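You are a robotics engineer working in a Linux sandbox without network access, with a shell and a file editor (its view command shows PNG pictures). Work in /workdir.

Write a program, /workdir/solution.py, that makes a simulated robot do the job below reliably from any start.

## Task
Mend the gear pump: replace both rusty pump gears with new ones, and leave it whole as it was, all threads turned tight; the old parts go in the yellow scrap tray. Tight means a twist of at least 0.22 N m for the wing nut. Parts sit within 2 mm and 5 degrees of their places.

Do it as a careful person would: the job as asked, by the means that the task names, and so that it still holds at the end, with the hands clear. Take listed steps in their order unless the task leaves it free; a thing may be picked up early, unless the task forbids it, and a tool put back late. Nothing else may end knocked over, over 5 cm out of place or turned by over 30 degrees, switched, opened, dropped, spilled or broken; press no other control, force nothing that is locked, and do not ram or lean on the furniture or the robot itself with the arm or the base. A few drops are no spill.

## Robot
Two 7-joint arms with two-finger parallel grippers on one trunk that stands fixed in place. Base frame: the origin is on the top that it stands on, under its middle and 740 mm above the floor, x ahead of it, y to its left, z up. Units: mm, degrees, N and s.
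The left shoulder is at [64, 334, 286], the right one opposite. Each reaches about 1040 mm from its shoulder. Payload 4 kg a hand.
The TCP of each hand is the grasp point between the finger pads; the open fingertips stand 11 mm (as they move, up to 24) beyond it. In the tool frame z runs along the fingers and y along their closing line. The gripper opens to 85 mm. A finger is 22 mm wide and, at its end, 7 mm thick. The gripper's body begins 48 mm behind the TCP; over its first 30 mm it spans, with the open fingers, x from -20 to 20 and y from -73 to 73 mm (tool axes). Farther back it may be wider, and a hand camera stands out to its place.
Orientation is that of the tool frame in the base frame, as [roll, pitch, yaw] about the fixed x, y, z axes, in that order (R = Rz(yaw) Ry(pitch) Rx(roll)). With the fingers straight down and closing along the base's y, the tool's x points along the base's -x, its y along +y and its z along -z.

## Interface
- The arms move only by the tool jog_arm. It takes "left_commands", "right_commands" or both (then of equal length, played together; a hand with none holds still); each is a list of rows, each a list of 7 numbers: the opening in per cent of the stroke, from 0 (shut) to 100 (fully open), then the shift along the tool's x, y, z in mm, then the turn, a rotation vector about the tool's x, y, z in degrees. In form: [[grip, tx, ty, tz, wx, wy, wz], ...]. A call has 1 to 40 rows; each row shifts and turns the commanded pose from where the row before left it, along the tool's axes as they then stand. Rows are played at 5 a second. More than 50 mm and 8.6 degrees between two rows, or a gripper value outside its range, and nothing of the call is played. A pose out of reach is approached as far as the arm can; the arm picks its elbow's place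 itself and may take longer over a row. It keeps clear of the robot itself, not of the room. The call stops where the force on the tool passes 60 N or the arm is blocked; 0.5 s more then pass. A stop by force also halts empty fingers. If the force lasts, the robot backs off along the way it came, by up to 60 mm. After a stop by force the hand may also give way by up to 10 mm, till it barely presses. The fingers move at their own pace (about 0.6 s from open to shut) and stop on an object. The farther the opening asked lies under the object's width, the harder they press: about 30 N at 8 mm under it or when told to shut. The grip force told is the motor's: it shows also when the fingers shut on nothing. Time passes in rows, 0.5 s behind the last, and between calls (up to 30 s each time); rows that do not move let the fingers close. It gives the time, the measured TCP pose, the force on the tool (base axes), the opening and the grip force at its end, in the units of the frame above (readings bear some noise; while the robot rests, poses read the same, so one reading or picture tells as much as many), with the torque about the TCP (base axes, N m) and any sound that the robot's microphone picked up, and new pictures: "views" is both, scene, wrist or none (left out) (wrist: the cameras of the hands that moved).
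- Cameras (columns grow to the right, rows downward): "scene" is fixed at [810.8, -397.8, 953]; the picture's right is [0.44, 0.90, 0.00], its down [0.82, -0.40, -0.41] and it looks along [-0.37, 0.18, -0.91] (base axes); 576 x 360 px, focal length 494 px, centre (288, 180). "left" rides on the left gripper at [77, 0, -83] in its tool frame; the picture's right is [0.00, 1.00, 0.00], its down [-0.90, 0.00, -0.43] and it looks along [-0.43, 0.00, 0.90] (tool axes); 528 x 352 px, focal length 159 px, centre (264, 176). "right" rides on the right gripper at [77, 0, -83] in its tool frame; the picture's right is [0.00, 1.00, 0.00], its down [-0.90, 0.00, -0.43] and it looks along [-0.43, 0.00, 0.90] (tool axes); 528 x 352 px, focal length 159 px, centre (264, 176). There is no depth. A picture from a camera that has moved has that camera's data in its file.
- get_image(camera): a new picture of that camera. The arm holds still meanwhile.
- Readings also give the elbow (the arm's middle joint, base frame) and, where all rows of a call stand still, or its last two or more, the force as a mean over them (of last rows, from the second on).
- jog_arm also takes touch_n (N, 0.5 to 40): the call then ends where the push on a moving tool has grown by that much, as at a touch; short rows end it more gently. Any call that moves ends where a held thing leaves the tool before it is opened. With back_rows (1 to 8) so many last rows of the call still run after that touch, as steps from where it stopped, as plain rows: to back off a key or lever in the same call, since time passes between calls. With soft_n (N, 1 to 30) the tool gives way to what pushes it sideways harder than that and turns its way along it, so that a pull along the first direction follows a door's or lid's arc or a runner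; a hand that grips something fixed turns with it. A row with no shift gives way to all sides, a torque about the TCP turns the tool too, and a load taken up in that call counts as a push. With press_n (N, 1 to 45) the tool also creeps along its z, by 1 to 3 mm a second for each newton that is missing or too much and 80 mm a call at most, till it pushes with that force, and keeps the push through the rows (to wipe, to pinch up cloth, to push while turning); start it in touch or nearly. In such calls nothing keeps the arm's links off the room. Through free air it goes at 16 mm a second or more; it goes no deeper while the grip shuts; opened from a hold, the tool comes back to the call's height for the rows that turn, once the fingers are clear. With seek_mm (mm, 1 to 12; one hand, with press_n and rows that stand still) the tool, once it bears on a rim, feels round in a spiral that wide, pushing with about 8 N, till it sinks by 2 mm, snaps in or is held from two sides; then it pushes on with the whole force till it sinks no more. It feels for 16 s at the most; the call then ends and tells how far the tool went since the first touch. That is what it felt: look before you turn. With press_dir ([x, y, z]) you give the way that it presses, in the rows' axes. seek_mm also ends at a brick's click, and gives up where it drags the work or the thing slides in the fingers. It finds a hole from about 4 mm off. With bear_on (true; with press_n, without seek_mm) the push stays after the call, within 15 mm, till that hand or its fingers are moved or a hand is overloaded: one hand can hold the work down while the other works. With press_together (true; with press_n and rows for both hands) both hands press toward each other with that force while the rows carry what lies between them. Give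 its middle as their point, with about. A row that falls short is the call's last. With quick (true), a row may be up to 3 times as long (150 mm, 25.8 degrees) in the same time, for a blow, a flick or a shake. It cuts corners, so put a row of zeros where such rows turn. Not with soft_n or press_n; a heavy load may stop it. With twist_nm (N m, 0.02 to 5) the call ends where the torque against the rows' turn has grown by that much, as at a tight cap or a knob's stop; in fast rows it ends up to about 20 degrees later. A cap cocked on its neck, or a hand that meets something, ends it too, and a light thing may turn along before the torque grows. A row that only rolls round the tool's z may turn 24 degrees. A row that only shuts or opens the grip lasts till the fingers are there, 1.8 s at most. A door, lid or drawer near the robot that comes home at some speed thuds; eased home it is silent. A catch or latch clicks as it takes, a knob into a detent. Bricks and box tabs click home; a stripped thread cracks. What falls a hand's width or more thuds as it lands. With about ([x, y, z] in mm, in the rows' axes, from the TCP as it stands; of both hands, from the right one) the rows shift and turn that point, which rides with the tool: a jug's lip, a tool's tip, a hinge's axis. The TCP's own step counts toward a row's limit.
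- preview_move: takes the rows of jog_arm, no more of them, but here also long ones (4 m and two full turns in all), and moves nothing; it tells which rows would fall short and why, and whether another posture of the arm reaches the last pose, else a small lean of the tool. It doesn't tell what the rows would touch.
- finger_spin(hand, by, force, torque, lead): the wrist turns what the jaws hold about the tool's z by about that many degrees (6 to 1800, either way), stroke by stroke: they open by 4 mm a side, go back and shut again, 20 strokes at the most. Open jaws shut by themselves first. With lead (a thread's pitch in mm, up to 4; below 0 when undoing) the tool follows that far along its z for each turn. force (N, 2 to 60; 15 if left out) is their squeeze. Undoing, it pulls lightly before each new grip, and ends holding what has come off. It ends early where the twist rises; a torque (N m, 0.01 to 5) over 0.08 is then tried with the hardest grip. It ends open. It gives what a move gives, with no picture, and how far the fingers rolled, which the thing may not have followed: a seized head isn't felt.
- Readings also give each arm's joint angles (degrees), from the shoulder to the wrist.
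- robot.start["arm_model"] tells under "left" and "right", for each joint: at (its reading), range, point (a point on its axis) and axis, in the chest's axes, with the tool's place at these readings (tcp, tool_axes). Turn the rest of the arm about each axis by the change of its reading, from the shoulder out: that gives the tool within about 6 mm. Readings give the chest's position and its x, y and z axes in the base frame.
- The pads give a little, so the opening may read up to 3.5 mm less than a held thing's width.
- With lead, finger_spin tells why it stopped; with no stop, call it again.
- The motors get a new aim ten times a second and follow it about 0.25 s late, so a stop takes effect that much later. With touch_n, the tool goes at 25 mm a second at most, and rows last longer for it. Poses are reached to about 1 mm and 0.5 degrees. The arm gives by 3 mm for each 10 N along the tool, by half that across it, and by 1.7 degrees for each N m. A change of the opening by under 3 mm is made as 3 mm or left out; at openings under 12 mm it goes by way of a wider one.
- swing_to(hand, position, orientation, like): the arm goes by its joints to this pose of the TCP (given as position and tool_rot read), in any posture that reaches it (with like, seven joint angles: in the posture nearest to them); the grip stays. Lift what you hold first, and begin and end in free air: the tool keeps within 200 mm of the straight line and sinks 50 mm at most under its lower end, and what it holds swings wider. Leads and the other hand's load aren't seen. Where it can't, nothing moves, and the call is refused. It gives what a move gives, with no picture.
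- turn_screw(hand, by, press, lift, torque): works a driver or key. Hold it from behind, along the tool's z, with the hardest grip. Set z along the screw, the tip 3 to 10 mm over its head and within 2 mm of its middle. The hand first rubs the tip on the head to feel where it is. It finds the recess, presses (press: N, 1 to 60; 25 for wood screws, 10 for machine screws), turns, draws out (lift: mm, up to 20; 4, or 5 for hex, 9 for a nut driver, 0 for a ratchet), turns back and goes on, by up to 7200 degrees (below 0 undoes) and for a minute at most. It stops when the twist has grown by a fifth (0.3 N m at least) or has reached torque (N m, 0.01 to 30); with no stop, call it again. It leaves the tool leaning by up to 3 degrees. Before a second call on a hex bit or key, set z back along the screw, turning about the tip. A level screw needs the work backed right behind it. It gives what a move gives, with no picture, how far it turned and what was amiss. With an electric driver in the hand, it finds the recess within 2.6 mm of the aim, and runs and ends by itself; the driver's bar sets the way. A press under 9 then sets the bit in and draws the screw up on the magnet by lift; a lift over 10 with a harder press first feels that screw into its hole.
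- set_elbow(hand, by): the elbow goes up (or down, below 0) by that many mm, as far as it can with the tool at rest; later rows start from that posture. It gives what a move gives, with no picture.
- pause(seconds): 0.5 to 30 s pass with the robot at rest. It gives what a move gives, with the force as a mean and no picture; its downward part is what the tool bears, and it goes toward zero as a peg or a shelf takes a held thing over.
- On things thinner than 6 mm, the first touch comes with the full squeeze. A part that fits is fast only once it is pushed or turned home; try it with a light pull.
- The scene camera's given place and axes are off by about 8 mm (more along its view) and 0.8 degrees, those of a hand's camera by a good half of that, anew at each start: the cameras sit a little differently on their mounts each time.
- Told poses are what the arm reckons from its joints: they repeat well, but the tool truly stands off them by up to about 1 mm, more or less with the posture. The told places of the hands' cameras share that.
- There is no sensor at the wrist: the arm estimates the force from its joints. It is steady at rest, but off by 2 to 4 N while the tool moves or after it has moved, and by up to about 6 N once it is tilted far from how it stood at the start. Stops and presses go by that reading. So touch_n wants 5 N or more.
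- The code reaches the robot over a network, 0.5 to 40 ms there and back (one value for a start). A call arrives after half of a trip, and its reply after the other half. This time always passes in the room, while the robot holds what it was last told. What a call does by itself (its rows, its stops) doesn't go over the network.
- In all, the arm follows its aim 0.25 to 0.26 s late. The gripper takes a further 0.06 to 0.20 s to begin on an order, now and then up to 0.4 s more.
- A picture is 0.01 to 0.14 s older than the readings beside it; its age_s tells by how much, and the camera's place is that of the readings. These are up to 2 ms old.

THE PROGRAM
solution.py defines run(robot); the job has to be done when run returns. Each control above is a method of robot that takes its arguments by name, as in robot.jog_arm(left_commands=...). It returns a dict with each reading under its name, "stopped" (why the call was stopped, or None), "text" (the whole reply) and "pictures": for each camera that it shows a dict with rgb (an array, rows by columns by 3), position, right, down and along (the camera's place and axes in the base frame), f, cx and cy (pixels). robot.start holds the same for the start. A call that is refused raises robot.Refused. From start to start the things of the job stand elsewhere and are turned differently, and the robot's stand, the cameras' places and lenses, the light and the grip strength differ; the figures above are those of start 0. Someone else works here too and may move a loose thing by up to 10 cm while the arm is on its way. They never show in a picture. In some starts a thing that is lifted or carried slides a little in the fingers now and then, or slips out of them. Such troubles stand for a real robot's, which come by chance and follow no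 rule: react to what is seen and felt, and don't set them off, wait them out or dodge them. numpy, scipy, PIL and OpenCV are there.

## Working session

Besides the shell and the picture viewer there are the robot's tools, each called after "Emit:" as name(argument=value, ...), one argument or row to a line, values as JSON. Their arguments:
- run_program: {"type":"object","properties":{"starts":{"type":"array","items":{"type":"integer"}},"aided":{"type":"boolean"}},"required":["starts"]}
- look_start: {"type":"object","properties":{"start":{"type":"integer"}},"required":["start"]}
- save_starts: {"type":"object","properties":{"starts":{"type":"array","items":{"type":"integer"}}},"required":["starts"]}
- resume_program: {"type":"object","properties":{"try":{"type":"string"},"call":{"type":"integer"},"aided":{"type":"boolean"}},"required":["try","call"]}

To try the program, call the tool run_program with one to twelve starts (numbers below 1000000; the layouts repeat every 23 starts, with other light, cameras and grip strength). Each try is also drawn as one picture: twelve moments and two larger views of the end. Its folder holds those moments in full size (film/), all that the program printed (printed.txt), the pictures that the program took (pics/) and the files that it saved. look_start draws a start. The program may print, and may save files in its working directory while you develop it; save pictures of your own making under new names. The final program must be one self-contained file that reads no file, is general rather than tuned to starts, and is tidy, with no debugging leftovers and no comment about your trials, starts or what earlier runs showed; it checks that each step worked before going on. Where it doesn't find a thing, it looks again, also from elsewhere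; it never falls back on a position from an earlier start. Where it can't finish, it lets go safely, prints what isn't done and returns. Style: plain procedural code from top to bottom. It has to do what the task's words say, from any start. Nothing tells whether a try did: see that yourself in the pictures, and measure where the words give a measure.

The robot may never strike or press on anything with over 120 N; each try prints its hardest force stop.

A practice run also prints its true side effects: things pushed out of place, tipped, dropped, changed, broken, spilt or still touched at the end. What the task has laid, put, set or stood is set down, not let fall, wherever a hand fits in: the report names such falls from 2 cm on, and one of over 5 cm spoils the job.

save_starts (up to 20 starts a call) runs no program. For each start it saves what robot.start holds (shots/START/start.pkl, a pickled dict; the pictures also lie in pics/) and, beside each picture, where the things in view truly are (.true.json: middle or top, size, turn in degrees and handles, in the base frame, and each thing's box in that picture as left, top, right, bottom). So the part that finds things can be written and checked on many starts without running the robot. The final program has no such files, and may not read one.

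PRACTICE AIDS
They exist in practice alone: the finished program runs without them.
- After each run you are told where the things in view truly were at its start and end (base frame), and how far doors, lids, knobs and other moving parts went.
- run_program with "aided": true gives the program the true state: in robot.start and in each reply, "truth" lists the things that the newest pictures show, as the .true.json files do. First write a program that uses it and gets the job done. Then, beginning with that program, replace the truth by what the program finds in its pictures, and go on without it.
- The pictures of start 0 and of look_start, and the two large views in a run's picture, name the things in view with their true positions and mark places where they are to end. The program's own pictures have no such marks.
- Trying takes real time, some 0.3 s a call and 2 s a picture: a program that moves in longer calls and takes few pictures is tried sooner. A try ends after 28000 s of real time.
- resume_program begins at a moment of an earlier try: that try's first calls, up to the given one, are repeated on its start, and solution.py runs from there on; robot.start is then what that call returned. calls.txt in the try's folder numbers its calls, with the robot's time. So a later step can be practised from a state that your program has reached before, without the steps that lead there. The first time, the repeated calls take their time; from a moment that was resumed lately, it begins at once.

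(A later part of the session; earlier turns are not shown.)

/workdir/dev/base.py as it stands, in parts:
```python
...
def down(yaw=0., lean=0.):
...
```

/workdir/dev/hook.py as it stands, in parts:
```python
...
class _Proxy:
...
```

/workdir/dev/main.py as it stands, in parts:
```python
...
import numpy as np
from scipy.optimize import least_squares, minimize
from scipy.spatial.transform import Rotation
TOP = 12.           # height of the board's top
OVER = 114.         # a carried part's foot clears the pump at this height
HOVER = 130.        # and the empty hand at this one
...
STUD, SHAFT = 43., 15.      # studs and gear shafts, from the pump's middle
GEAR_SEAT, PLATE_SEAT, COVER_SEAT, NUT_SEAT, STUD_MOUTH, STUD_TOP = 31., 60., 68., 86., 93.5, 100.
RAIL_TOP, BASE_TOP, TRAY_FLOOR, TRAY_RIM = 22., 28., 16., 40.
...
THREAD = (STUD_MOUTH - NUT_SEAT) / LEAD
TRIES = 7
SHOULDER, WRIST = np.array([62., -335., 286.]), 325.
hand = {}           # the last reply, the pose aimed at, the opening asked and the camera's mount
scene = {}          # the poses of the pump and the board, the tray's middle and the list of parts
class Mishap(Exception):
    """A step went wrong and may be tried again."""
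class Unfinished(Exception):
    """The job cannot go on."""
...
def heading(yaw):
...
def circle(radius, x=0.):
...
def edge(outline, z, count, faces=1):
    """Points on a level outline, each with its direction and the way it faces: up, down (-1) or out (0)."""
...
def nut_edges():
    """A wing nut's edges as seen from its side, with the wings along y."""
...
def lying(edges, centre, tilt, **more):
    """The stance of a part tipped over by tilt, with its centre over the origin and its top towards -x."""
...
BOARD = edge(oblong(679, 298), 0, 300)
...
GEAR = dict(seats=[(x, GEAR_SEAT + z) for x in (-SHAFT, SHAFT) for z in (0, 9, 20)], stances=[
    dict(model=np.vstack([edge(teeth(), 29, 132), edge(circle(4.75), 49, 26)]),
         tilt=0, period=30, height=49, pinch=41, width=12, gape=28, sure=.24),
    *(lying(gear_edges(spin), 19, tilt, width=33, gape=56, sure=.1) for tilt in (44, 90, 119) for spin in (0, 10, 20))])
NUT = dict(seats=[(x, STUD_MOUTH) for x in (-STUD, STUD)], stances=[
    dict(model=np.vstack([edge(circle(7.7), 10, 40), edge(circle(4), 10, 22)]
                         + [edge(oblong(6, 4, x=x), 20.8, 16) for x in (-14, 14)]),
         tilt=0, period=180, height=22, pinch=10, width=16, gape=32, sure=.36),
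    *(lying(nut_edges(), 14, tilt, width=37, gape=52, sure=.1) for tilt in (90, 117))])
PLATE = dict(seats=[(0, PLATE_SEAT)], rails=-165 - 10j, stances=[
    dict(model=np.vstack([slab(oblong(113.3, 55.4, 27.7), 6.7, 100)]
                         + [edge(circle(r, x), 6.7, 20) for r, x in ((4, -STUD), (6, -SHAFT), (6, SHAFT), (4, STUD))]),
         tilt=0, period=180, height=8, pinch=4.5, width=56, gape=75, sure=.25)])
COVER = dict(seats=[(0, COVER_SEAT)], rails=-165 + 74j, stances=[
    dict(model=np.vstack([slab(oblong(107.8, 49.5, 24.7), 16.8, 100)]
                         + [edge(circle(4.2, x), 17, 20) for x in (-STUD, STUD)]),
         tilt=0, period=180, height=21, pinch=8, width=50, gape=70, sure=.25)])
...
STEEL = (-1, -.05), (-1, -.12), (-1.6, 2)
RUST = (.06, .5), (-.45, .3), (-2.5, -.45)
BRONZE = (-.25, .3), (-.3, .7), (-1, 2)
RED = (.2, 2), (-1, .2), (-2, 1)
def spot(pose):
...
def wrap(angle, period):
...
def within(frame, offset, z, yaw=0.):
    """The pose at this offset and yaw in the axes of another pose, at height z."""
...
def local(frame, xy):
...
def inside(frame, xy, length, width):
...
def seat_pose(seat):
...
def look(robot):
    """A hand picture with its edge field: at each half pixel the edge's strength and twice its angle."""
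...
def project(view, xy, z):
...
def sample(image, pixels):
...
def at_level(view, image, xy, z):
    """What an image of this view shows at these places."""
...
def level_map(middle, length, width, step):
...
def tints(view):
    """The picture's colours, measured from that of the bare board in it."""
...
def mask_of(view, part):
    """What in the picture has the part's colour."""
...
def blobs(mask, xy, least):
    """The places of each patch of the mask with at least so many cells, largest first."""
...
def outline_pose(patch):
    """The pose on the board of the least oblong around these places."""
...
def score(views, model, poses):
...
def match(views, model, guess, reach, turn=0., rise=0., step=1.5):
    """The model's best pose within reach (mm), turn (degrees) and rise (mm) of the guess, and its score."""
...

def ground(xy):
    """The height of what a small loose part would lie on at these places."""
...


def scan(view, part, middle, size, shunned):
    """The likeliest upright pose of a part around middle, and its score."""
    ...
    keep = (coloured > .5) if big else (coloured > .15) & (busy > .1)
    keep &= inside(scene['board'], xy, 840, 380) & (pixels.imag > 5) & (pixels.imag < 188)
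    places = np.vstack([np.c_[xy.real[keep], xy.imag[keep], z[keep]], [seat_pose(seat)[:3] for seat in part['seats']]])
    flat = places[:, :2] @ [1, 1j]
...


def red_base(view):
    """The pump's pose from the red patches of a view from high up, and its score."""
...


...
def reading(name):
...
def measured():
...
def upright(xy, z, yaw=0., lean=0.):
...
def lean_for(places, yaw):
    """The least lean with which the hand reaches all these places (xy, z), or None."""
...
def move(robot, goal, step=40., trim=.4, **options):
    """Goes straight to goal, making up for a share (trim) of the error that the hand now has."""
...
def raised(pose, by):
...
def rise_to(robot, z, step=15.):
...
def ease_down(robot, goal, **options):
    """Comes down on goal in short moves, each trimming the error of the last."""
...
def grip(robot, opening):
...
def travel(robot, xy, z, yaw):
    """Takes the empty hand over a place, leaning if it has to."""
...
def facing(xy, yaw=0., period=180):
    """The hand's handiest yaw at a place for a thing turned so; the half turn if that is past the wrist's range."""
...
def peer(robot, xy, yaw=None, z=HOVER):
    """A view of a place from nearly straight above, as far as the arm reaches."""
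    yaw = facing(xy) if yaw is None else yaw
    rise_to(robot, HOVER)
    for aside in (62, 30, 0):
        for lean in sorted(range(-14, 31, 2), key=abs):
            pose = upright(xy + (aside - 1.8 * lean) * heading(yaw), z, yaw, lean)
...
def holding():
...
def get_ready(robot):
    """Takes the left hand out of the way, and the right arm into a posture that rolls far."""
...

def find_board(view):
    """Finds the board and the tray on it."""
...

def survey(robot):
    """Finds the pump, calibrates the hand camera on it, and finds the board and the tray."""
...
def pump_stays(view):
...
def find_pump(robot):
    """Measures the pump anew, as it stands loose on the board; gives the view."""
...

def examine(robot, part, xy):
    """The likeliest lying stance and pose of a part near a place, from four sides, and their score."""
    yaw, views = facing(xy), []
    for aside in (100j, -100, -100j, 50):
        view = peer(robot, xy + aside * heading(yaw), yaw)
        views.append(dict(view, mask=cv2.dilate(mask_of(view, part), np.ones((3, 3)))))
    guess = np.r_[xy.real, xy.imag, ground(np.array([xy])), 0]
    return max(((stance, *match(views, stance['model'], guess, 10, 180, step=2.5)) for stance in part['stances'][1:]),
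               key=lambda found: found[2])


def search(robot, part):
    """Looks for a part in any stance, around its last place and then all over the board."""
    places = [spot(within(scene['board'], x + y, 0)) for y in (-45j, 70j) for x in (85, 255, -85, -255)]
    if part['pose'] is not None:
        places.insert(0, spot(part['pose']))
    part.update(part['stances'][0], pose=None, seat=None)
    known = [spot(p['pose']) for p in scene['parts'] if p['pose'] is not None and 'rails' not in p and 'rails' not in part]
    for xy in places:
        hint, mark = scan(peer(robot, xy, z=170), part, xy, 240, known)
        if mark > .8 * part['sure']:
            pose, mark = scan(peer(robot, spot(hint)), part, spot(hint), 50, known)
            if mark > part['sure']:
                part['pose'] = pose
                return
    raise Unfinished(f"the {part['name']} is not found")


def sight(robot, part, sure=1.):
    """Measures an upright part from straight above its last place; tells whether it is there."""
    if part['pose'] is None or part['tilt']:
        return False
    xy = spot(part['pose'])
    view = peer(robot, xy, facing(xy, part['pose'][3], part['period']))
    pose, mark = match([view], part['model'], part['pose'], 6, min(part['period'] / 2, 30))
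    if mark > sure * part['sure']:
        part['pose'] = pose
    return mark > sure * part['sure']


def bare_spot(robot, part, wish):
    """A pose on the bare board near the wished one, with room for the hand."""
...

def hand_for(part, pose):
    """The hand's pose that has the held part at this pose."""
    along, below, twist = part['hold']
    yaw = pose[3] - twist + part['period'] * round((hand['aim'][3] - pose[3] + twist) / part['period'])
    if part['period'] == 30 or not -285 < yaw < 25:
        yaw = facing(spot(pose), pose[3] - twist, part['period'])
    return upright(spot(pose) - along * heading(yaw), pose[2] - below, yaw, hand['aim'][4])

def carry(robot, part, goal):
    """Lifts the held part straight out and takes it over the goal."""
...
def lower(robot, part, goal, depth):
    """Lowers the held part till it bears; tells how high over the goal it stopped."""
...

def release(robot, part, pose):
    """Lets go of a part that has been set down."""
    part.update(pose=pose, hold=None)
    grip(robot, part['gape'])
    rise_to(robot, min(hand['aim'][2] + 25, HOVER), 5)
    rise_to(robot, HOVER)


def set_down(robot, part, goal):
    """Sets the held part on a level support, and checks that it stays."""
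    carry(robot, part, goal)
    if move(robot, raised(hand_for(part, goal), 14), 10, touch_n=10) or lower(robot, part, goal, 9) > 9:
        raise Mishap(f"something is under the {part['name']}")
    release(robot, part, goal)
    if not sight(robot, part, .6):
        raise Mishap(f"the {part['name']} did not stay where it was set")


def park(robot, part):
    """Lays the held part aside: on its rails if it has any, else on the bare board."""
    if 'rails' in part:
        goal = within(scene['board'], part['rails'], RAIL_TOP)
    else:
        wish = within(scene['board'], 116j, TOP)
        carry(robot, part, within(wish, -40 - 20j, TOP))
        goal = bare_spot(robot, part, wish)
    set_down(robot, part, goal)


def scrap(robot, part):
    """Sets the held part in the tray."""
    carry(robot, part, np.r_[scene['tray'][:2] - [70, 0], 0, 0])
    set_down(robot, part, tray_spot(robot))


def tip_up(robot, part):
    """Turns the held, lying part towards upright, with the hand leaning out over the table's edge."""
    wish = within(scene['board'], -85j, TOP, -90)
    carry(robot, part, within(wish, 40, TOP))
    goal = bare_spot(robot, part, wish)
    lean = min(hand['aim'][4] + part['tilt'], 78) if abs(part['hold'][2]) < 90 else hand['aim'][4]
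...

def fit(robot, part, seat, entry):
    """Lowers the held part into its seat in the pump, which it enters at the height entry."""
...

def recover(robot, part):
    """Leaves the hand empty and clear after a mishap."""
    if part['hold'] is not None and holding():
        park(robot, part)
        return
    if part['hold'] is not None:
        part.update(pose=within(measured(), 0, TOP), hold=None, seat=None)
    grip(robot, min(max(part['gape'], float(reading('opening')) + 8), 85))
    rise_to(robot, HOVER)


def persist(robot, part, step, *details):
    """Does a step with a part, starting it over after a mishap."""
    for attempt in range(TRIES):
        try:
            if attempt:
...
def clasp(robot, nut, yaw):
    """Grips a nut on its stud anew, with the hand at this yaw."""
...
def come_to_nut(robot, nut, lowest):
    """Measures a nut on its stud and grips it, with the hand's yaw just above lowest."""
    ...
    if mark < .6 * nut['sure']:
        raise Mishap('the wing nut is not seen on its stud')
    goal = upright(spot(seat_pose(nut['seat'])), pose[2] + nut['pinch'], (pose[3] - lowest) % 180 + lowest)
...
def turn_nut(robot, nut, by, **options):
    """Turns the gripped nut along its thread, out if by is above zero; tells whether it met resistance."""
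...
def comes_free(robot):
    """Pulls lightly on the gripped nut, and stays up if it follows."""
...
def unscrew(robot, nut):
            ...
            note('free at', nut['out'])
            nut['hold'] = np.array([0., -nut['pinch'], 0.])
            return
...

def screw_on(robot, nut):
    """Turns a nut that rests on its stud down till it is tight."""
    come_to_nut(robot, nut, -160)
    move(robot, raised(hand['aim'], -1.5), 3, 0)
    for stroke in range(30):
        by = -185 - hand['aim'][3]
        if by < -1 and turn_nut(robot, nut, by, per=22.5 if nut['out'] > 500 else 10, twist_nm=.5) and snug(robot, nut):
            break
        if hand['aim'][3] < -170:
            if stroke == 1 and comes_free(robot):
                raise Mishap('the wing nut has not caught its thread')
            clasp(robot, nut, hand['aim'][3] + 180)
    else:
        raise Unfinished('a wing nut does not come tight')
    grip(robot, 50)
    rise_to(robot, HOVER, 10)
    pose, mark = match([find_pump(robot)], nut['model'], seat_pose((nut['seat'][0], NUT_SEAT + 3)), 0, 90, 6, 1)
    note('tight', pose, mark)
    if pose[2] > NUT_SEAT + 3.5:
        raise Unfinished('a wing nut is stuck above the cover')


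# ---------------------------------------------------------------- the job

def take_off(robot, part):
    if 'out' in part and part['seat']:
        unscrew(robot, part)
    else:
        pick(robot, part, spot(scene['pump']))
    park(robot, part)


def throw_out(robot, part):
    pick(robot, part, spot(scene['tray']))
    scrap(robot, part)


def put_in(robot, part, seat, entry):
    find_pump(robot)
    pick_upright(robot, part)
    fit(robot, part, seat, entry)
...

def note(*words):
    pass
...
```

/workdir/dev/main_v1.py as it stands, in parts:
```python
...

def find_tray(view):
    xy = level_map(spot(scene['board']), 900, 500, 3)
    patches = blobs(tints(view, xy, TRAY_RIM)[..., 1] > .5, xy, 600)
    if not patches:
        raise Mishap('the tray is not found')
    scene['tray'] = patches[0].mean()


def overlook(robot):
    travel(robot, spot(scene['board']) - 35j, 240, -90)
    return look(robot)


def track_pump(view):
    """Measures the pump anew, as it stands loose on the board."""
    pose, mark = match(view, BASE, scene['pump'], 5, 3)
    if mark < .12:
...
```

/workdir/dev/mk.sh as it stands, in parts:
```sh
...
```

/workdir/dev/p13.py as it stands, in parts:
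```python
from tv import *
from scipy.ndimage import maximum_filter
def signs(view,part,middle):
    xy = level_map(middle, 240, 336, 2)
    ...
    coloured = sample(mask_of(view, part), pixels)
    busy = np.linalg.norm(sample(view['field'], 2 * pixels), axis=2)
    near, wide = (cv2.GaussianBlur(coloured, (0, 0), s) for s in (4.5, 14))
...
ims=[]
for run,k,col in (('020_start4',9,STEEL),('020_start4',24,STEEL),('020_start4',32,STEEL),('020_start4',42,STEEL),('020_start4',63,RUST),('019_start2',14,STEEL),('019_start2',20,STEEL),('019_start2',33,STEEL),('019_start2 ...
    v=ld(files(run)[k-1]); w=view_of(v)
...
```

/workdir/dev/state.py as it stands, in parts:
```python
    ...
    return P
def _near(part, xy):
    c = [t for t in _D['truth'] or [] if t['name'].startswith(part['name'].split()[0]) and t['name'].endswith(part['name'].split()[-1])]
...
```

View /workdir/v/m.png

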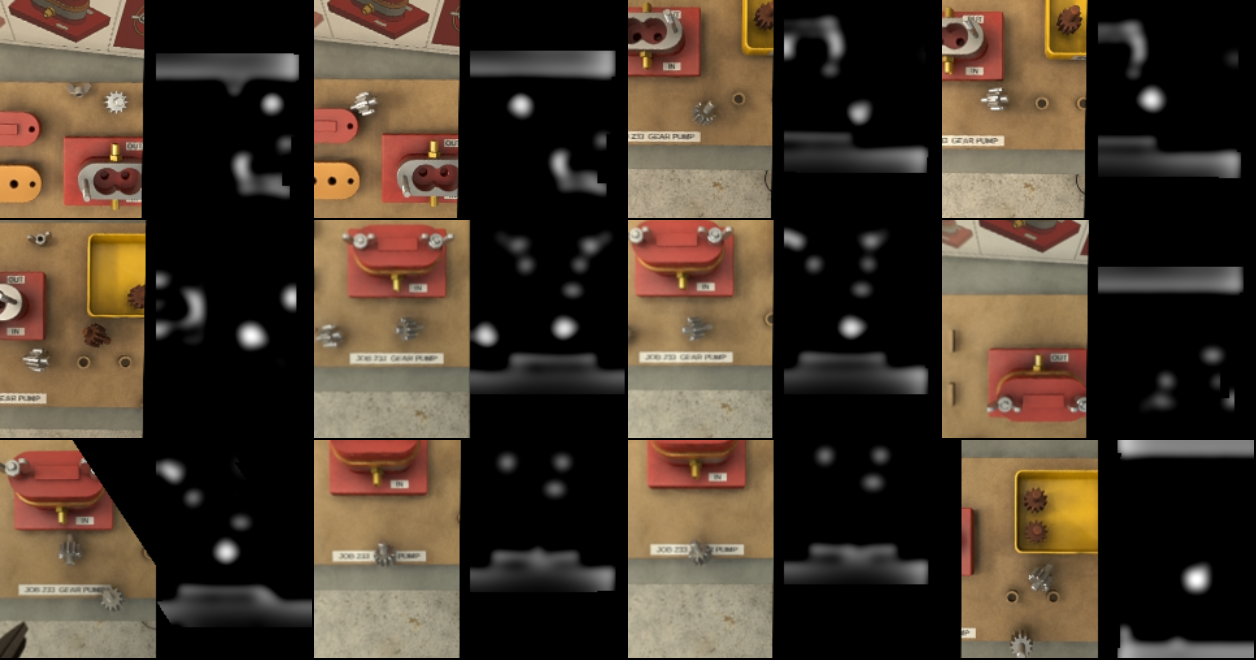

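```bash
cd /workdir/dev && python - <<'E'
s=open('p13.py').read()
a=s.index("    busy = np"); b=s.index("    pk = ")
s=s[:a]+'''    field = sample(view['field'], 2 * pixels)
    soft = lambda m: cv2.GaussianBlur(m, (0, 0), 4.5)
    near = soft(coloured)
    b = soft(np.linalg.norm(field, axis=2)) - np.linalg.norm(soft(field), axis=2)
    s = near * b * 3 * (1 - .6*cv2.GaussianBlur(coloured, (0, 0), 14)) * (inside(scene['board'], xy, 840, 370) & (pixels.imag > 5) & (pixels.imag < 200))
'''+s[b:]
s=s.replace("(('020_start4',9,STEEL),","(('020_start4',9,STEEL),('020_start4',10,STEEL),('020_start4',11,STEEL),('020_start4',13,STEEL),")
open('p13.py','w').write(s)
E
python p13.py
```

```text
020 9 0.59/0.30 NEW0+2 | 0.43/0.29 (438,-169) | 0.37/0.27 WIN118+3 | 0.24/0.23 (476,-215) | 0.19/0.20 (502,-143) | 0.12/0.07 (368,-23) | 0.11/0.07 (320,-23)
020 10 0.49/0.27 NEW0+4 | 0.37/0.22 (438,-182) | 0.33/0.20 (502,-322) | 0.32/0.24 WIN118+4 | 0.31/0.19 (422,-322) | 0.31/0.21 (500,-216) | 0.28/0.18 (460,-322)
020 11 0.80/0.41 NEW0+6 | 0.44/0.30 (446,-176) | 0.42/0.35 WIN118+3 | 0.39/0.31 (498,-218) | 0.39/0.31 (506,-190) | 0.31/0.35 (510,-140) | 0.29/0.34 WIN0+1
020 13 0.35/0.28 WIN118+4 | 0.24/0.19 (433,-167) | 0.15/0.16 NEW0+8 | 0.15/0.10 (451,-223) | 0.14/0.08 (299,-27) | 0.10/0.06 (339,-27) | 0.09/0.06 (383,-25)
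020 24 0.63/0.31 NEW119+3 | 0.45/0.29 (437,-171) | 0.23/0.21 (475,-213) | 0.17/0.21 (497,-143) | 0.13/0.09 (297,-17) | 0.11/0.07 (413,-25) | 0.11/0.07 (375,-23)
020 32 0.65/0.35 (441,-192) | 0.62/0.42 (515,-172) | 0.59/0.33 NEW45+5 | 0.33/0.23 (441,-328) | 0.32/0.22 (511,-330) | 0.31/0.22 (467,-328) | 0.22/0.24 (511,-226)
020 42 0.71/0.35 NEW119+3 | 0.59/0.39 (516,-173) | 0.35/0.24 (510,-329) | 0.32/0.23 (470,-329) | 0.23/0.26 (514,-225) | 0.21/0.12 (664,-379) | 0.16/0.13 (458,-379)
020 63 0.67/0.32 RUS119+7 | 0.37/0.39 (483,-186) | 0.31/0.18 RUS0+4 | 0.27/0.25 (533,-190) | 0.27/0.19 (495,-218) | 0.25/0.17 (483,-146)
019 14 0.65/0.32 NEW119+2 | 0.58/0.30 NEW119+7 | 0.36/0.27 (411,-328) | 0.29/0.26 (535,-156) | 0.29/0.36 WIN0+3 | 0.28/0.34 (417,-156) | 0.28/0.19 (505,-328)
019 20 0.64/0.41 (397,-146) | 0.49/0.26 NEW119+9 | 0.35/0.27 (413,-328) | 0.34/0.37 WIN0+3 | 0.32/0.28 (521,-148) | 0.30/0.21 (463,-328) | 0.29/0.20 (505,-328)
019 33 0.29/0.37 WIN0+5 | 0.21/0.30 (421,-207) | 0.20/0.21 (507,-141) | 0.16/0.17 (533,-209) | 0.11/0.07 (465,-15) | 0.10/0.17 WIN0+7 | 0.09/0.06 (373,-21)
019 43 0.63/0.37 (400,-147) | 0.52/0.27 NEW119+8 | 0.46/0.27 NEW44+7 | 0.31/0.22 (504,-327) | 0.31/0.24 (412,-379) | 0.31/0.23 (414,-327) | 0.29/0.30 WIN0+3
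019 54 0.70/0.43 NEW44+15 | 0.35/0.25 (413,-330) | 0.32/0.36 WIN0+3 | 0.24/0.28 WIN0+4 | 0.24/0.18 (541,-330) | 0.18/0.19 (507,-226) | 0.13/0.09 (403,-364)
019 59 0.65/0.39 NEW43+11 | 0.35/0.25 (413,-330) | 0.30/0.33 WIN0+3 | 0.23/0.17 (541,-330) | 0.22/0.24 WIN0+3 | 0.20/0.21 (507,-226) | 0.13/0.09 (403,-366)
016 36 0.70/0.32 NEW119+8 | 0.52/0.31 NEW0+15 | 0.18/0.13 (546,-323) | 0.15/0.09 (692,-361) | 0.14/0.08 (692,-27) | 0.13/0.07 (594,-39) | 0.12/0.06 (544,-361)
```

```bash
cd /workdir && python - <<'E'
import sys; sys.path.insert(0,'dev')
from tv import *
for k in (60,35):
  for t in ld(files('020_start4')[k])['truth']:
    if 'tray' in t['name'] or 'body' in t['name']: print(t)
E
python - <<'E'
s=open('/workdir/dev/main.py').read()
def between(a,b,new):
    global s
    i=s.index(a); j=s.index(b,i); s=s[:i]+new+s[j:]
def rep(a,b):
    global s
    assert s.count(a)==1,(a,s.count(a))
    s=s.replace(a,b)
rep("from scipy.optimize","from scipy.ndimage import maximum_filter\nfrom scipy.optimize")
rep("width=33, gape=56, sure=.1)","width=33, gape=56, sure=.25, likely=.02)")
rep("*(lying(nut_edges(), 14, tilt, width=37, gape=52, sure=.1) for tilt in (90, 117))])","lying(nut_edges(), 14, 118, width=37, gape=52, sure=.2, likely=.1)])")
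rep("PLATE = dict(seats=[(0, PLATE_SEAT)],","PLATE = dict(seats=[(0, z) for z in range(60, 101, 10)],")
rep("COVER = dict(seats=[(0, COVER_SEAT)],","COVER = dict(seats=[(0, z) for z in range(68, 101, 8)],")
between('def ground(xy)','def scan(view','''def ground(xy, without=None):
    """The height of the board, or of what is known to stand on it, at these places."""
    z = np.where(inside(scene['board'], xy, 680, 300), TOP, 0.)
    z[inside(scene['tray'], xy, 156, 126)] = TRAY_RIM
    z[inside(scene['tray'], xy, 136, 106)] = TRAY_FLOOR
    z[inside(scene['pump'], xy, 150, 104)] = BASE_TOP
    z[inside(scene['pump'], xy, 106, 48)] = PLATE_SEAT
    for part in scene['parts']:
        if part is not without and part['pose'] is not None:
            under = inside(part['pose'], xy, 108, 50) if 'rails' in part else np.abs(xy - spot(part['pose'])) < 16
            z[under] = np.maximum(z[under], part['pose'][2] + min(part['height'], 29))
    return z


def in_plain_view(view, xy, z):
    """Whether these places are at the board and clear of the fingers in the picture."""
    row = project(view, xy, z).imag
    return inside(scene['board'], xy, 840, 370) & (row > 5) & (row < 192)


''')
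rep("""    keep &= inside(scene['board'], xy, 840, 380) & (pixels.imag > 5) & (pixels.imag < 188)
""","""    keep &= in_plain_view(view, xy, z + model[0, 0, 2])
""")
rep('def red_base(','''def glimpses(view, part):
    """Places where the part may lie, the likeliest first: patches of its colour with edges in all directions."""
    def soft(image, sigma=4.5):
        return cv2.GaussianBlur(image, (0, 0), sigma)

    xy = level_map(spot(view['eye']), 340, 340, 2)
    z = ground(xy) + 15
    coloured, field = at_level(view, mask_of(view, part), xy, z), sample(view['field'], 2 * project(view, xy, z))
    crossed = soft(np.linalg.norm(field, axis=2)) - np.linalg.norm(soft(field), axis=2)
    signs = soft(coloured) * (1 - .6 * soft(coloured, 14)) * crossed * in_plain_view(view, xy, z)
    peaks = (signs == maximum_filter(signs, 17)) & (signs > .075)
    return xy[peaks][np.argsort(-signs[peaks])]


def red_base(''')
rep("""    yaw = facing(xy) if yaw is None else yaw
    rise_to(robot, HOVER)
""","""    yaw = facing(xy) if yaw is None else yaw
    xy -= 1j * max(local(scene['board'], xy).imag - 160, 0)     # keeps clear of what stands behind the board
    rise_to(robot, HOVER)
""")
between('def find_board(view','def survey(','''def find_tray(view):
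    xy = level_map(spot(scene['board']), 900, 500, 3)
    patches = blobs(at_level(view, tints(view), xy, TRAY_RIM)[..., 1] > .5, xy, 600)
    if not patches:
        raise Mishap('the tray is not found')
    scene['tray'] = outline_pose(patches[0])


def find_board(view):
    scene['board'], mark = match([view], BOARD, scene.get('board', scene['pump']), 40, 3, step=2)
    if mark < .08:
        raise Mishap('the board is not found')
    find_tray(view)


''')
between('def examine(robot','def sight(robot','''def examine(robot, part, xy):
    """The likeliest lying stance and pose of a part near a place, seen from four sides, and their score."""
    yaw, views = facing(xy), []
    for aside in (100j, -100, -100j, 50):
        view = peer(robot, xy + aside * heading(yaw), yaw)
        views.append(dict(view, mask=cv2.dilate(mask_of(view, part), np.ones((3, 3)))))
    guess = np.r_[xy.real, xy.imag, np.median(ground(xy + circle(8))), 0]
    fits = [(stance, *match(views, stance['model'], guess, 13, 180, step=2.5)) for stance in part['stances'][1:]]
    stance, pose, mark = max(fits, key=lambda fit: fit[2])
    backdrop = np.mean([at_level(view, view['mask'], spot(pose) + circle(38)[None], pose[2]) for view in views])
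    return stance, pose, mark - .2 * backdrop


def search(robot, part):
    """Looks for a part in any stance, around its last place and then all over the board."""
    board = [spot(within(scene['board'], x + y, 0)) for y in (-45j, 70j) for x in (85, 255, -85, -255)]
    rounds = [(xy, closely) for closely in (False, True) for xy in board]
    if part['pose'] is not None:
        last = spot(part['pose'])
        rounds = [(last + aside * heading(facing(last)), True) for aside in (-20, -120, 90)] + rounds
    part.update(part['stances'][0], pose=None, seat=None, astray='rails' in part)
    known = [] if 'rails' in part else [spot(p['pose']) for p in scene['parts'] if p['pose'] is not None and 'rails' not in p]
    tried = known + part['blanks']
    for xy, closely in rounds:
        view = peer(robot, xy, z=170)
        hint, mark = scan(view, part, xy, 240, known)
        if mark > .8 * part['sure']:
            pose, mark = scan(peer(robot, spot(hint)), part, spot(hint), 50, known)
            if mark > part['sure']:
                part['pose'] = np.r_[pose[:2], max(pose[2] - 3, TOP), pose[3]] if part['astray'] else pose
                sight(robot, part)
                return
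        for hint in glimpses(view, part) if closely and len(part['stances']) > 1 else []:
            if all(abs(hint - other) > 20 for other in tried):
                tried.append(hint)
                stance, pose, mark = examine(robot, part, hint)
                if mark > stance['likely']:
                    part.update(stance, pose=pose)
                    return
    raise Unfinished(f"the {part['name']} is not found")


''')
between('def sight(robot','def bare_spot(','''def sight(robot, part):
    """Measures an upright part from straight above its last place; tells whether it is there."""
    xy = spot(part['pose'])
    view = peer(robot, xy, facing(xy, part['pose'][3], part['period']))
    pose, mark = match([view], part['model'], part['pose'], 7, min(part['period'] / 2, 30))
    if mark > part['sure']:
        part['pose'] = pose
    return mark > part['sure']


def locate(robot, part):
    """Makes sure of where a part is and how it stands."""
    if part['seat']:
        find_pump(robot)
    elif part['astray'] or part['tilt'] or not sight(robot, part):
        search(robot, part)


''')
between('def bare_spot(','def hand_for(','''def bare_spot(robot, part, wish, apart):
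    """A pose on the bare board in line with the wished one, so far apart from other parts."""
    view = look(robot)
    xy = spot(scene['board']) + level_map(0, 620, 240, 2) * heading(scene['board'][3])
    odd = (np.abs(at_level(view, tints(view), xy, TOP)) > [.09, .15, .5]).any(2)
    room = 2 * cv2.distanceTransform(1 - odd.astype(np.uint8), cv2.DIST_L2, 5)
    good = (room > 22) & ~inside(scene['pump'], xy, 280, 200) & (local(scene['board'], xy).real > -80)
    for other in scene['parts']:
        if other is not part and other['pose'] is not None and not other['seat']:
            good &= np.abs(xy - spot(other['pose'])) > apart
    if not good.any():
        raise Mishap('no bare place is in view')
    off = xy[good] - spot(wish)
    best = xy[good][np.hypot(off.real, 4 * off.imag).argmin()]
    return np.array([best.real, best.imag, TOP, wish[3]])


def tray_spot(robot, part):
    """A pose on the tray's floor, clear of its walls and of what lies in it."""
    view = look(robot)
    xy = level_map(spot(scene['tray']), 400, 400, 2)
    yellow = np.all([at_level(view, tints(view), xy, z)[..., 1] > .4 for z in (TRAY_FLOOR, TRAY_RIM)], axis=0)
    room = 2 * cv2.distanceTransform(yellow.astype(np.uint8), cv2.DIST_L2, 5)
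    good = room > np.clip(room.max() - 1, 23, 42 if part['tilt'] else 29)
    if not good.any():
        raise Mishap('no room is seen in the tray')
    best = xy[good][np.abs(xy[good] - spot(SHOULDER)).argmin()]
    return np.array([best.real, best.imag, TRAY_FLOOR, 0.])


# ---------------------------------------------------------------- handling parts

def choose_grip(part):
    """The turn from the proper grip, and the opening, that leave the fingers most room; others after a miss."""
    grips = [(0, part['gape']), (0, part['width'] + 10)]
    if part['seat'] or 'rails' in part:
        return grips[0]
    length = 2 * np.abs(part['model'][:, 0, 0]).max()
    grips.insert(1, (90, length + 14))

    def crowding(choice):
        xy = spot(part['pose']) + level_map(0, 28, choice[1] + 20, 2) * heading(part['pose'][3] + choice[0])
        return np.mean(ground(xy, part) > part['pose'][2] + part['pinch'] - 5)

    first = part['misses'] % len(grips)
    return min(grips[first:] + grips[:first], key=crowding)


def pick(robot, part, bound_for):
    """Takes a part in whatever stance it is; tells whether it sits upright and square in the fingers."""
    locate(robot, part)
    turn, hand['opening'] = choose_grip(part)
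    xy, foot = spot(part['pose']), part['pose'][2]
    yaw = facing(xy, part['pose'][3] + turn, 180 if turn else part['period'])
    lean = lean_for([(xy, foot + part['pinch'])] + [(p, OVER + part['pinch']) for p in (xy, bound_for)], yaw)
    if lean is None:
        raise Mishap(f"the {part['name']} is out of reach")
    move(robot, upright(xy, max(HOVER, foot + part['height'] + 14), yaw, lean))
    if move(robot, upright(xy, foot + part['height'] + 14, yaw, lean), 10, touch_n=10):
        part['misses'] += 1
        raise Mishap(f"the hand met something over the {part['name']}")
    view = look(robot)
    if not (pump_stays(view) if part['seat'] else match([view], part['model'], part['pose'], 3)[1] > .7 * part['sure']):
        raise Mishap(f"the {part['name']} has moved")
    goal = upright(xy, foot + part['pinch'], yaw, lean)
    part['misses'] += 1
    ease_down(robot, goal, touch_n=9)
    if measured()[2] > goal[2] + 4:
        raise Mishap(f"the fingers met something at the {part['name']}")
    grip(robot, 0)
    if not holding():
        part['blanks'].append(xy)
    if not holding() or abs(reading('opening') - part['width']) > 3.5 and not turn:
        raise Mishap(f"the {part['name']} is not gripped well")
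    here = measured()
    twist = wrap(part['pose'][3] - here[3], part['period'])
    part.update(hold=np.array([local(here, xy).real, foot - here[2], twist, lean]), misses=0, blanks=[])
    return not part['tilt'] and not part['astray'] and abs(twist) < 45


''')
rep("""    along, below, twist = part['hold']
    yaw = pose[3]""","""    along, below, twist, lean = part['hold']
    yaw = pose[3]""")
rep("pose[2] - below, yaw, hand['aim'][4])","pose[2] - below, yaw, lean)")
rep("""    along, below, twist = part['hold']
    pose, mark""","""    along, below, twist, _ = part['hold']
    pose, mark""")
between('def release(robot','def fit(robot','''def release(robot, part, pose):
    """Lets go of a part that has been set down."""
    part.update(pose=pose, hold=None, astray=False)
    grip(robot, min(reading('opening') + 17, 85))
    rise_to(robot, min(hand['aim'][2] + 25, HOVER), 5)
    rise_to(robot, HOVER)


def set_down(robot, part, goal):
    """Sets the held part on a level support."""
    carry(robot, part, goal)
    if move(robot, raised(hand_for(part, goal), 14), 10, touch_n=10) or lower(robot, part, goal, 9) > 9:
        raise Mishap(f"something is under the {part['name']}")
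    release(robot, part, goal)


def tip_up(robot, part):
    """Turns the held, lying part towards upright, with the hand leaning out over the table's edge."""
    wish = within(scene['board'], -88j, TOP, -90)
    carry(robot, part, within(wish, 40, TOP))
    goal = bare_spot(robot, part, wish, 90)
    if abs(part['hold'][2]) > 45:
        set_down(robot, part, goal)
        return
    carry(robot, part, goal)
    move(robot, upright(spot(goal), hand['aim'][2], hand['aim'][3], min(hand['aim'][4] + part['tilt'], 78)), 20)
    if move(robot, raised(hand['aim'], TOP + 32 - hand['aim'][2]), 10, touch_n=12):
        raise Mishap(f"something is under the {part['name']}")
    if not move(robot, raised(hand['aim'], -34), 2, 0, touch_n=7):
        raise Mishap(f"the {part['name']} met no support")
    release(robot, part, goal + [0, 0, 0, 90])
    part.update(part['stances'][0])


def park(robot, part):
    """Lays the held part aside: on its rails if it has any, else on the bare board."""
    if 'rails' in part:
        set_down(robot, part, within(scene['board'], part['rails'], RAIL_TOP))
    elif part['tilt']:
        tip_up(robot, part)
    else:
        wish = within(scene['board'], 116j, TOP)
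        carry(robot, part, within(wish, -40 - 20j, TOP))
        set_down(robot, part, bare_spot(robot, part, wish, 65))


def pick_upright(robot, part):
    """Takes a part squarely, first setting it right if it lies or is hemmed in."""
    for _ in range(TRIES):
        if pick(robot, part, spot(scene['pump'])):
            return
        park(robot, part)
    raise Mishap(f"the {part['name']} does not stand up")


''')
between('def recover(robot','def persist(','''def recover(robot, part):
    """Leaves the hand empty and clear after a mishap."""
    if part['hold'] is not None:
        grip(robot, 0)
        if holding():
            park(robot, part)
            return
        part.update(pose=within(measured(), 0, TOP), hold=None, seat=None)
    part['astray'] = not part['seat']
    if hand['opening'] == 0:
        grip(robot, min(max(reading('opening') + 17, 30), 85))
    rise_to(robot, HOVER, 10)


''')
rep("nut['hold'] = np.array([0., -nut['pinch'], 0.])","nut['hold'] = np.array([0., -nut['pinch'], 0., 0.])")
rep("""        raise Mishap('the wing nut is not seen on its stud')""","""        if nut['out'] > THREAD - 400:
            nut['seat'] = None
        raise Mishap('the wing nut is not seen on its stud')""")
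between('def screw_on(robot','def note(','''def screw_on(robot, nut):
    """Turns a nut that rests on its stud down till it is tight; tells whether it then sits on the cover."""
    loose = nut['out'] >= THREAD
    come_to_nut(robot, nut, -160)
    if loose:
        move(robot, raised(hand['aim'], -1.5), 3, 0)
    for stroke in range(30):
        by = -185 - hand['aim'][3]
        if by < -1 and turn_nut(robot, nut, by, per=22.5 if nut['out'] > 500 else 10, twist_nm=.5) and snug(robot, nut):
            break
        if hand['aim'][3] < -170:
            if loose and stroke >= 1:
                loose = comes_free(robot)
                if loose:
                    nut.update(hold=np.array([0., -nut['pinch'], 0., 0.]), seat=None)
                    raise Mishap('the wing nut has not caught its thread')
            clasp(robot, nut, hand['aim'][3] + 180)
    else:
        raise Unfinished('a wing nut does not come tight')
    grip(robot, 50)
    rise_to(robot, HOVER, 10)
    pose, mark = match([find_pump(robot)], nut['model'], seat_pose((nut['seat'][0], NUT_SEAT + 3)), 0, 90, 6, 1)
    note('tight', pose, mark)
    return pose[2] < NUT_SEAT + 3 or nut['out'] < 400


# ---------------------------------------------------------------- the job

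def take_off(robot, part):
    """Lays a part aside, and sees that it stays there."""
    if 'out' in part and part['seat']:
        unscrew(robot, part)
    else:
        pick_upright(robot, part)
    park(robot, part)
    locate(robot, part)


def in_tray(robot, part):
    locate(robot, part)
    find_tray(peer(robot, spot(scene['tray']), z=170))
    return inside(scene['tray'], spot(part['pose']), 140, 110)


def throw_out(robot, part):
    if not part['seat'] and in_tray(robot, part):
        return
    pick(robot, part, spot(scene['tray']))
    carry(robot, part, np.r_[scene['tray'][:2] - [70, 0], 0, 0])
    set_down(robot, part, tray_spot(robot, part))
    if not in_tray(robot, part):
        raise Mishap(f"the {part['name']} is not in the tray")


def put_in(robot, part, seat, entry):
    find_pump(robot)
    pick_upright(robot, part)
    fit(robot, part, seat, entry)


def fasten(robot, nut, x):
    if not nut['seat']:
        put_in(robot, nut, (x, STUD_MOUTH, 0), STUD_TOP)
        nut['out'] = THREAD
    if not screw_on(robot, nut):
        take_off(robot, nut)
        raise Mishap('the wing nut stuck above the cover')


def new_part(name, kind, colour, seat=None, **more):
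    part = dict(kind, **kind['stances'][0], name=name, colour=colour, seat=seat, pose=seat and seat_pose(seat),
                hold=None, astray=False, misses=0, blanks=[], **more)
    scene['parts'].append(part)
    return part


def mend(robot):
    get_ready(robot)
    survey(robot)
    nuts = [new_part('wing nut', NUT, STEEL, (x, NUT_SEAT, 0), out=0.) for x in (-STUD, STUD)]
    cover = new_part('cover', COVER, RED, (0, COVER_SEAT, 0))
    plate = new_part('wear plate', PLATE, BRONZE, (0, PLATE_SEAT, 0))
    rusty = [new_part('rusty gear', GEAR, RUST, (x, GEAR_SEAT, 0)) for x in (-SHAFT, SHAFT)]
    fresh = [new_part('new gear', GEAR, STEEL) for _ in range(2)]

    for gear in fresh:
        persist(robot, gear, search)
    for gear in fresh:
        if inside(within(scene['board'], (cover['rails'] + plate['rails']) / 2, 0), spot(gear['pose']), 170, 250):
            persist(robot, gear, take_off)
    for part in nuts + [cover, plate]:
        persist(robot, part, take_off)
    for gear in rusty:
        persist(robot, gear, throw_out)

    persist(robot, fresh[0], put_in, (-SHAFT, GEAR_SEAT, 0), PLATE_SEAT)
    persist(robot, fresh[1], put_in, (SHAFT, GEAR_SEAT, 15 - fresh[0]['seat'][2]), PLATE_SEAT)
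    persist(robot, plate, put_in, (0, PLATE_SEAT, 0), STUD_TOP)
    persist(robot, cover, put_in, (0, COVER_SEAT, 0), STUD_TOP)
    for nut, x in zip(nuts, (-STUD, STUD)):
        persist(robot, nut, fasten, x)
    travel(robot, spot(scene['pump']), 240, -180)


''')
open('/workdir/dev/main.py','w').write(s)
E
cd /workdir && sed -n '/^def persist/,/^# ---/p' dev/main.py && python -c "import sys; sys.path.insert(0,'dev'); import main"
```

```text
{'name': 'yellow scrap tray', 'centre': [690.0, -140.0, 26.0], 'size': [150.0, 120.0, 28.0], 'yaw': 0.0, 'tilt': 0, 'foot_top_z': [12.0, 40.0]}
{'name': 'red pump body', 'centre': [475.0, -184.0, 56.0], 'size': [150.0, 104.0, 88.0], 'yaw': 0.0, 'tilt': 0, 'foot_top_z': [12.0, 100.0]}
{'name': 'red pump body', 'centre': [475.0, -184.0, 56.0], 'size': [150.0, 104.0, 88.0], 'yaw': 0.0, 'tilt': 0, 'foot_top_z': [12.0, 100.0]}
{'name': 'yellow scrap tray', 'centre': [690.0, -140.0, 26.0], 'size': [150.0, 120.0, 28.0], 'yaw': 0.0, 'tilt': 0, 'foot_top_z': [12.0, 40.0]}
def persist(robot, part, step, *details):
    """Does a step with a part, starting it over after a mishap."""
    for attempt in range(TRIES):
        try:
            if attempt:
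                recover(robot, part)
            return step(robot, part, *details)
        except Mishap as mishap:
            print(f"{part['name']}: {mishap}")
    raise Unfinished(f"the {part['name']} could not be handled")


# ---------------------------------------------------------------- wing nuts
```

```bash
cd /workdir/dev && cat > p14.py <<'E'
from tv import *
import pickle
ref=pickle.load(open('ref.pkl','rb')); ims=[]
for run in RUNS+['016_start8','018_start4']:
    out=[]
    for f in files(run):
        v=ld(f)
        if 'pic' not in v or not v.get('truth'): continue
        for t in v['truth']:
            if t['name']=='rusty pump gear' and t['foot_top_z'][0]<20 and abs(spot(t['centre'])-spot(v['pic']['position']))<75 and v['pic']['position'][2]<260:
                w=view_of(v,None if 'state' in v else np.zeros(6))
                p,m=match([w],GEAR['stances'][0]['model'],np.r_[t['centre'][:2],16,0.],12,15,6)
                out.append('%.2f(%.0f)'%(m,abs(spot(t['centre'])-spot(w['eye']))))
                if len(out)<3: ims.append(draw(w,GEAR['stances'][0]['model'][::3],p,200))
    print(run,*out)
sheet(ims,6)
E
python p14.py
```

```text
011_start1
011_start3
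012_start2
012_start4
012_start5
012_start6
016_start8 0.37(69) 0.40(32) 0.44(72)
018_start4 0.34(19) 0.44(51) 0.41(67) 0.37(18) 0.40(60)
```

View /workdir/v/m.png

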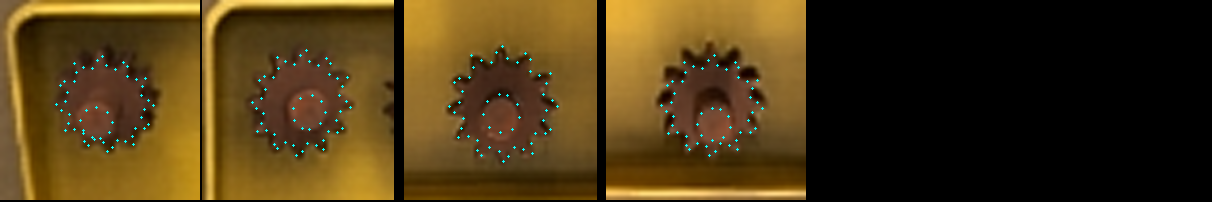

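```bash
cd /workdir && cat > dev/inj.py <<'E'

# ---- injected slip-outs (development only): SLIPS[(name, nth hold)] = ('z'|'xy', mm)
SLIPS = {}; _D.update(holds={}, cur=None)
_jog_arm = _Proxy.jog_arm
def _slipping(s, **k):
    held = [p for p in scene.get('parts', []) if p['hold'] is not None]
    if not held or 'right_commands' not in k: _D['cur'] = None; return _jog_arm(s, **k)
    p = held[0]
    if _D['cur'] is None:
        n = _D['holds'][p['name']] = _D['holds'].get(p['name'], 0) + 1
        _D['cur'] = {'slip': SLIPS.get((p['name'], n)), 'z': 0., 'xy': 0.}
    c = _D['cur']
    if c['slip']:
        rows = k['right_commands']
        for i, r in enumerate(rows):
            c['z'] += max(-r[3], 0); c['xy'] += np.hypot(r[1], r[2])
            if c[c['slip'][0]] >= c['slip'][1]:
                op = min((p['width'] + 7) / .85, 100); c['slip'] = None
                q = _jog_arm(s, right_commands=rows[:i + 1] + [[op] + r[1:], [op] + [0] * 6, [0] * 7])
                note('SLIP', p['name'], q['right_position']); return dict(q, stopped='the held thing left the tool')
    return _jog_arm(s, **k)
_Proxy.jog_arm = _slipping
_search = search
def search(robot, part):
    _search(robot, part)
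    c = [t for t in _D['truth'] or [] if part['name'].split()[-1] == t['name'].split()[-1] and 'tilt' in t]
    t = min(c, key=lambda t: abs(spot(t['centre']) - spot(part['pose']))) if c else None
    note('FOUND', part['name'], part['tilt'], part['pose'], t and (t['name'], t['centre'], t['tilt'], t['foot_top_z']))
E
cat > dev/x3.py <<'E'

SLIPS.update({('new gear', 1): ('xy', 150), ('wear plate', 1): ('xy', 45), ('cover', 1): ('xy', 110), ('wing nut', 1): ('xy', 70)})
def mend(robot):
    P = restore(robot); nuts, (cover, plate), rusty, fresh = P[:2], P[2:4], P[4:6], P[6:]
    persist(robot, fresh[0], put_in, (-SHAFT, GEAR_SEAT, 0), PLATE_SEAT)
    persist(robot, fresh[1], put_in, (SHAFT, GEAR_SEAT, 15 - fresh[0]['seat'][2]), PLATE_SEAT)
    persist(robot, plate, put_in, (0, PLATE_SEAT, 0), STUD_TOP)
    persist(robot, cover, put_in, (0, COVER_SEAT, 0), STUD_TOP)
    persist(robot, nuts[0], put_in, (-STUD, STUD_MOUTH, 0), STUD_TOP)
E
sed -i 's/^def _near/def _near_/' dev/state.py; sh dev/mk.sh dev/inj.py dev/state.py dev/x3.py
```

```text
(no output)
```

Emit:
resume_program(
  try="018_start4",
  call=321,
  aided=true,
)

```text
start 4: the program ran to its end; ended at 1365 s after 669 calls; force stops 0; side effects: none; picture: runs/021_start4/film.png
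truly, at the start (base frame, mm): new pump gear middle [345.0, -181.0, 37.0], turned 4.0 degrees; new pump gear middle [715.0, -335.0, 37.0], turned -7.0 degrees; bronze wear plate middle [475.0, -183.0, 64.0], turned 0.0 degrees; red pump cover middle [475.0, -183.0, 79.0], turned 0.0 degrees; wing nut middle [432.0, -183.0, 97.0], turned 0.0 degrees; wing nut middle [518.0, -183.0, 97.0], turned 0.0 degrees; scrap top [690.0, -140.0, 16.0], turned 0.0 degrees; gear pump leaflet middle [428.0, 103.0, 133.0], turned -6.0 degrees; red pump body middle [475.0, -183.0, 56.0], turned 0.0 degrees; gear pump job board middle [475.0, -195.0, 11.0], turned 0.0 degrees
truly, at the end (base frame, mm): new pump gear middle [477.0, -79.0, 37.0], turned -120.0 degrees; new pump gear middle [589.0, -339.0, 29.0], turned 132.0 degrees; bronze wear plate middle [311.0, -203.0, 26.0], turned 0.0 degrees; red pump cover middle [312.0, -119.0, 33.0], turned 0.0 degrees; wing nut middle [411.0, -78.0, 23.0], turned -13.0 degrees; wing nut middle [542.0, -79.0, 23.0], turned 11.0 degrees; rusty pump gear middle [647.0, -151.0, 41.0], turned 1.0 degrees; rusty pump gear middle [692.0, -171.0, 41.0], turned 15.0 degrees; scrap top [690.0, -140.0, 16.0], turned 0.0 degrees; label feeder middle [-330.0, 21.0, 38.0], turned 0.0 degrees; gear pump leaflet middle [428.0, 103.0, 133.0], turned -6.0 degrees
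new gear: the held thing left the tool
new gear: the arm fell short of its aim
new gear: the arm fell short of its aim
new gear: the arm fell short of its aim
new gear: the arm fell short of its aim
new gear: the arm fell short of its aim
new gear: the arm fell short of its aim
Not finished: the new gear could not be handled
t 1364.6
```

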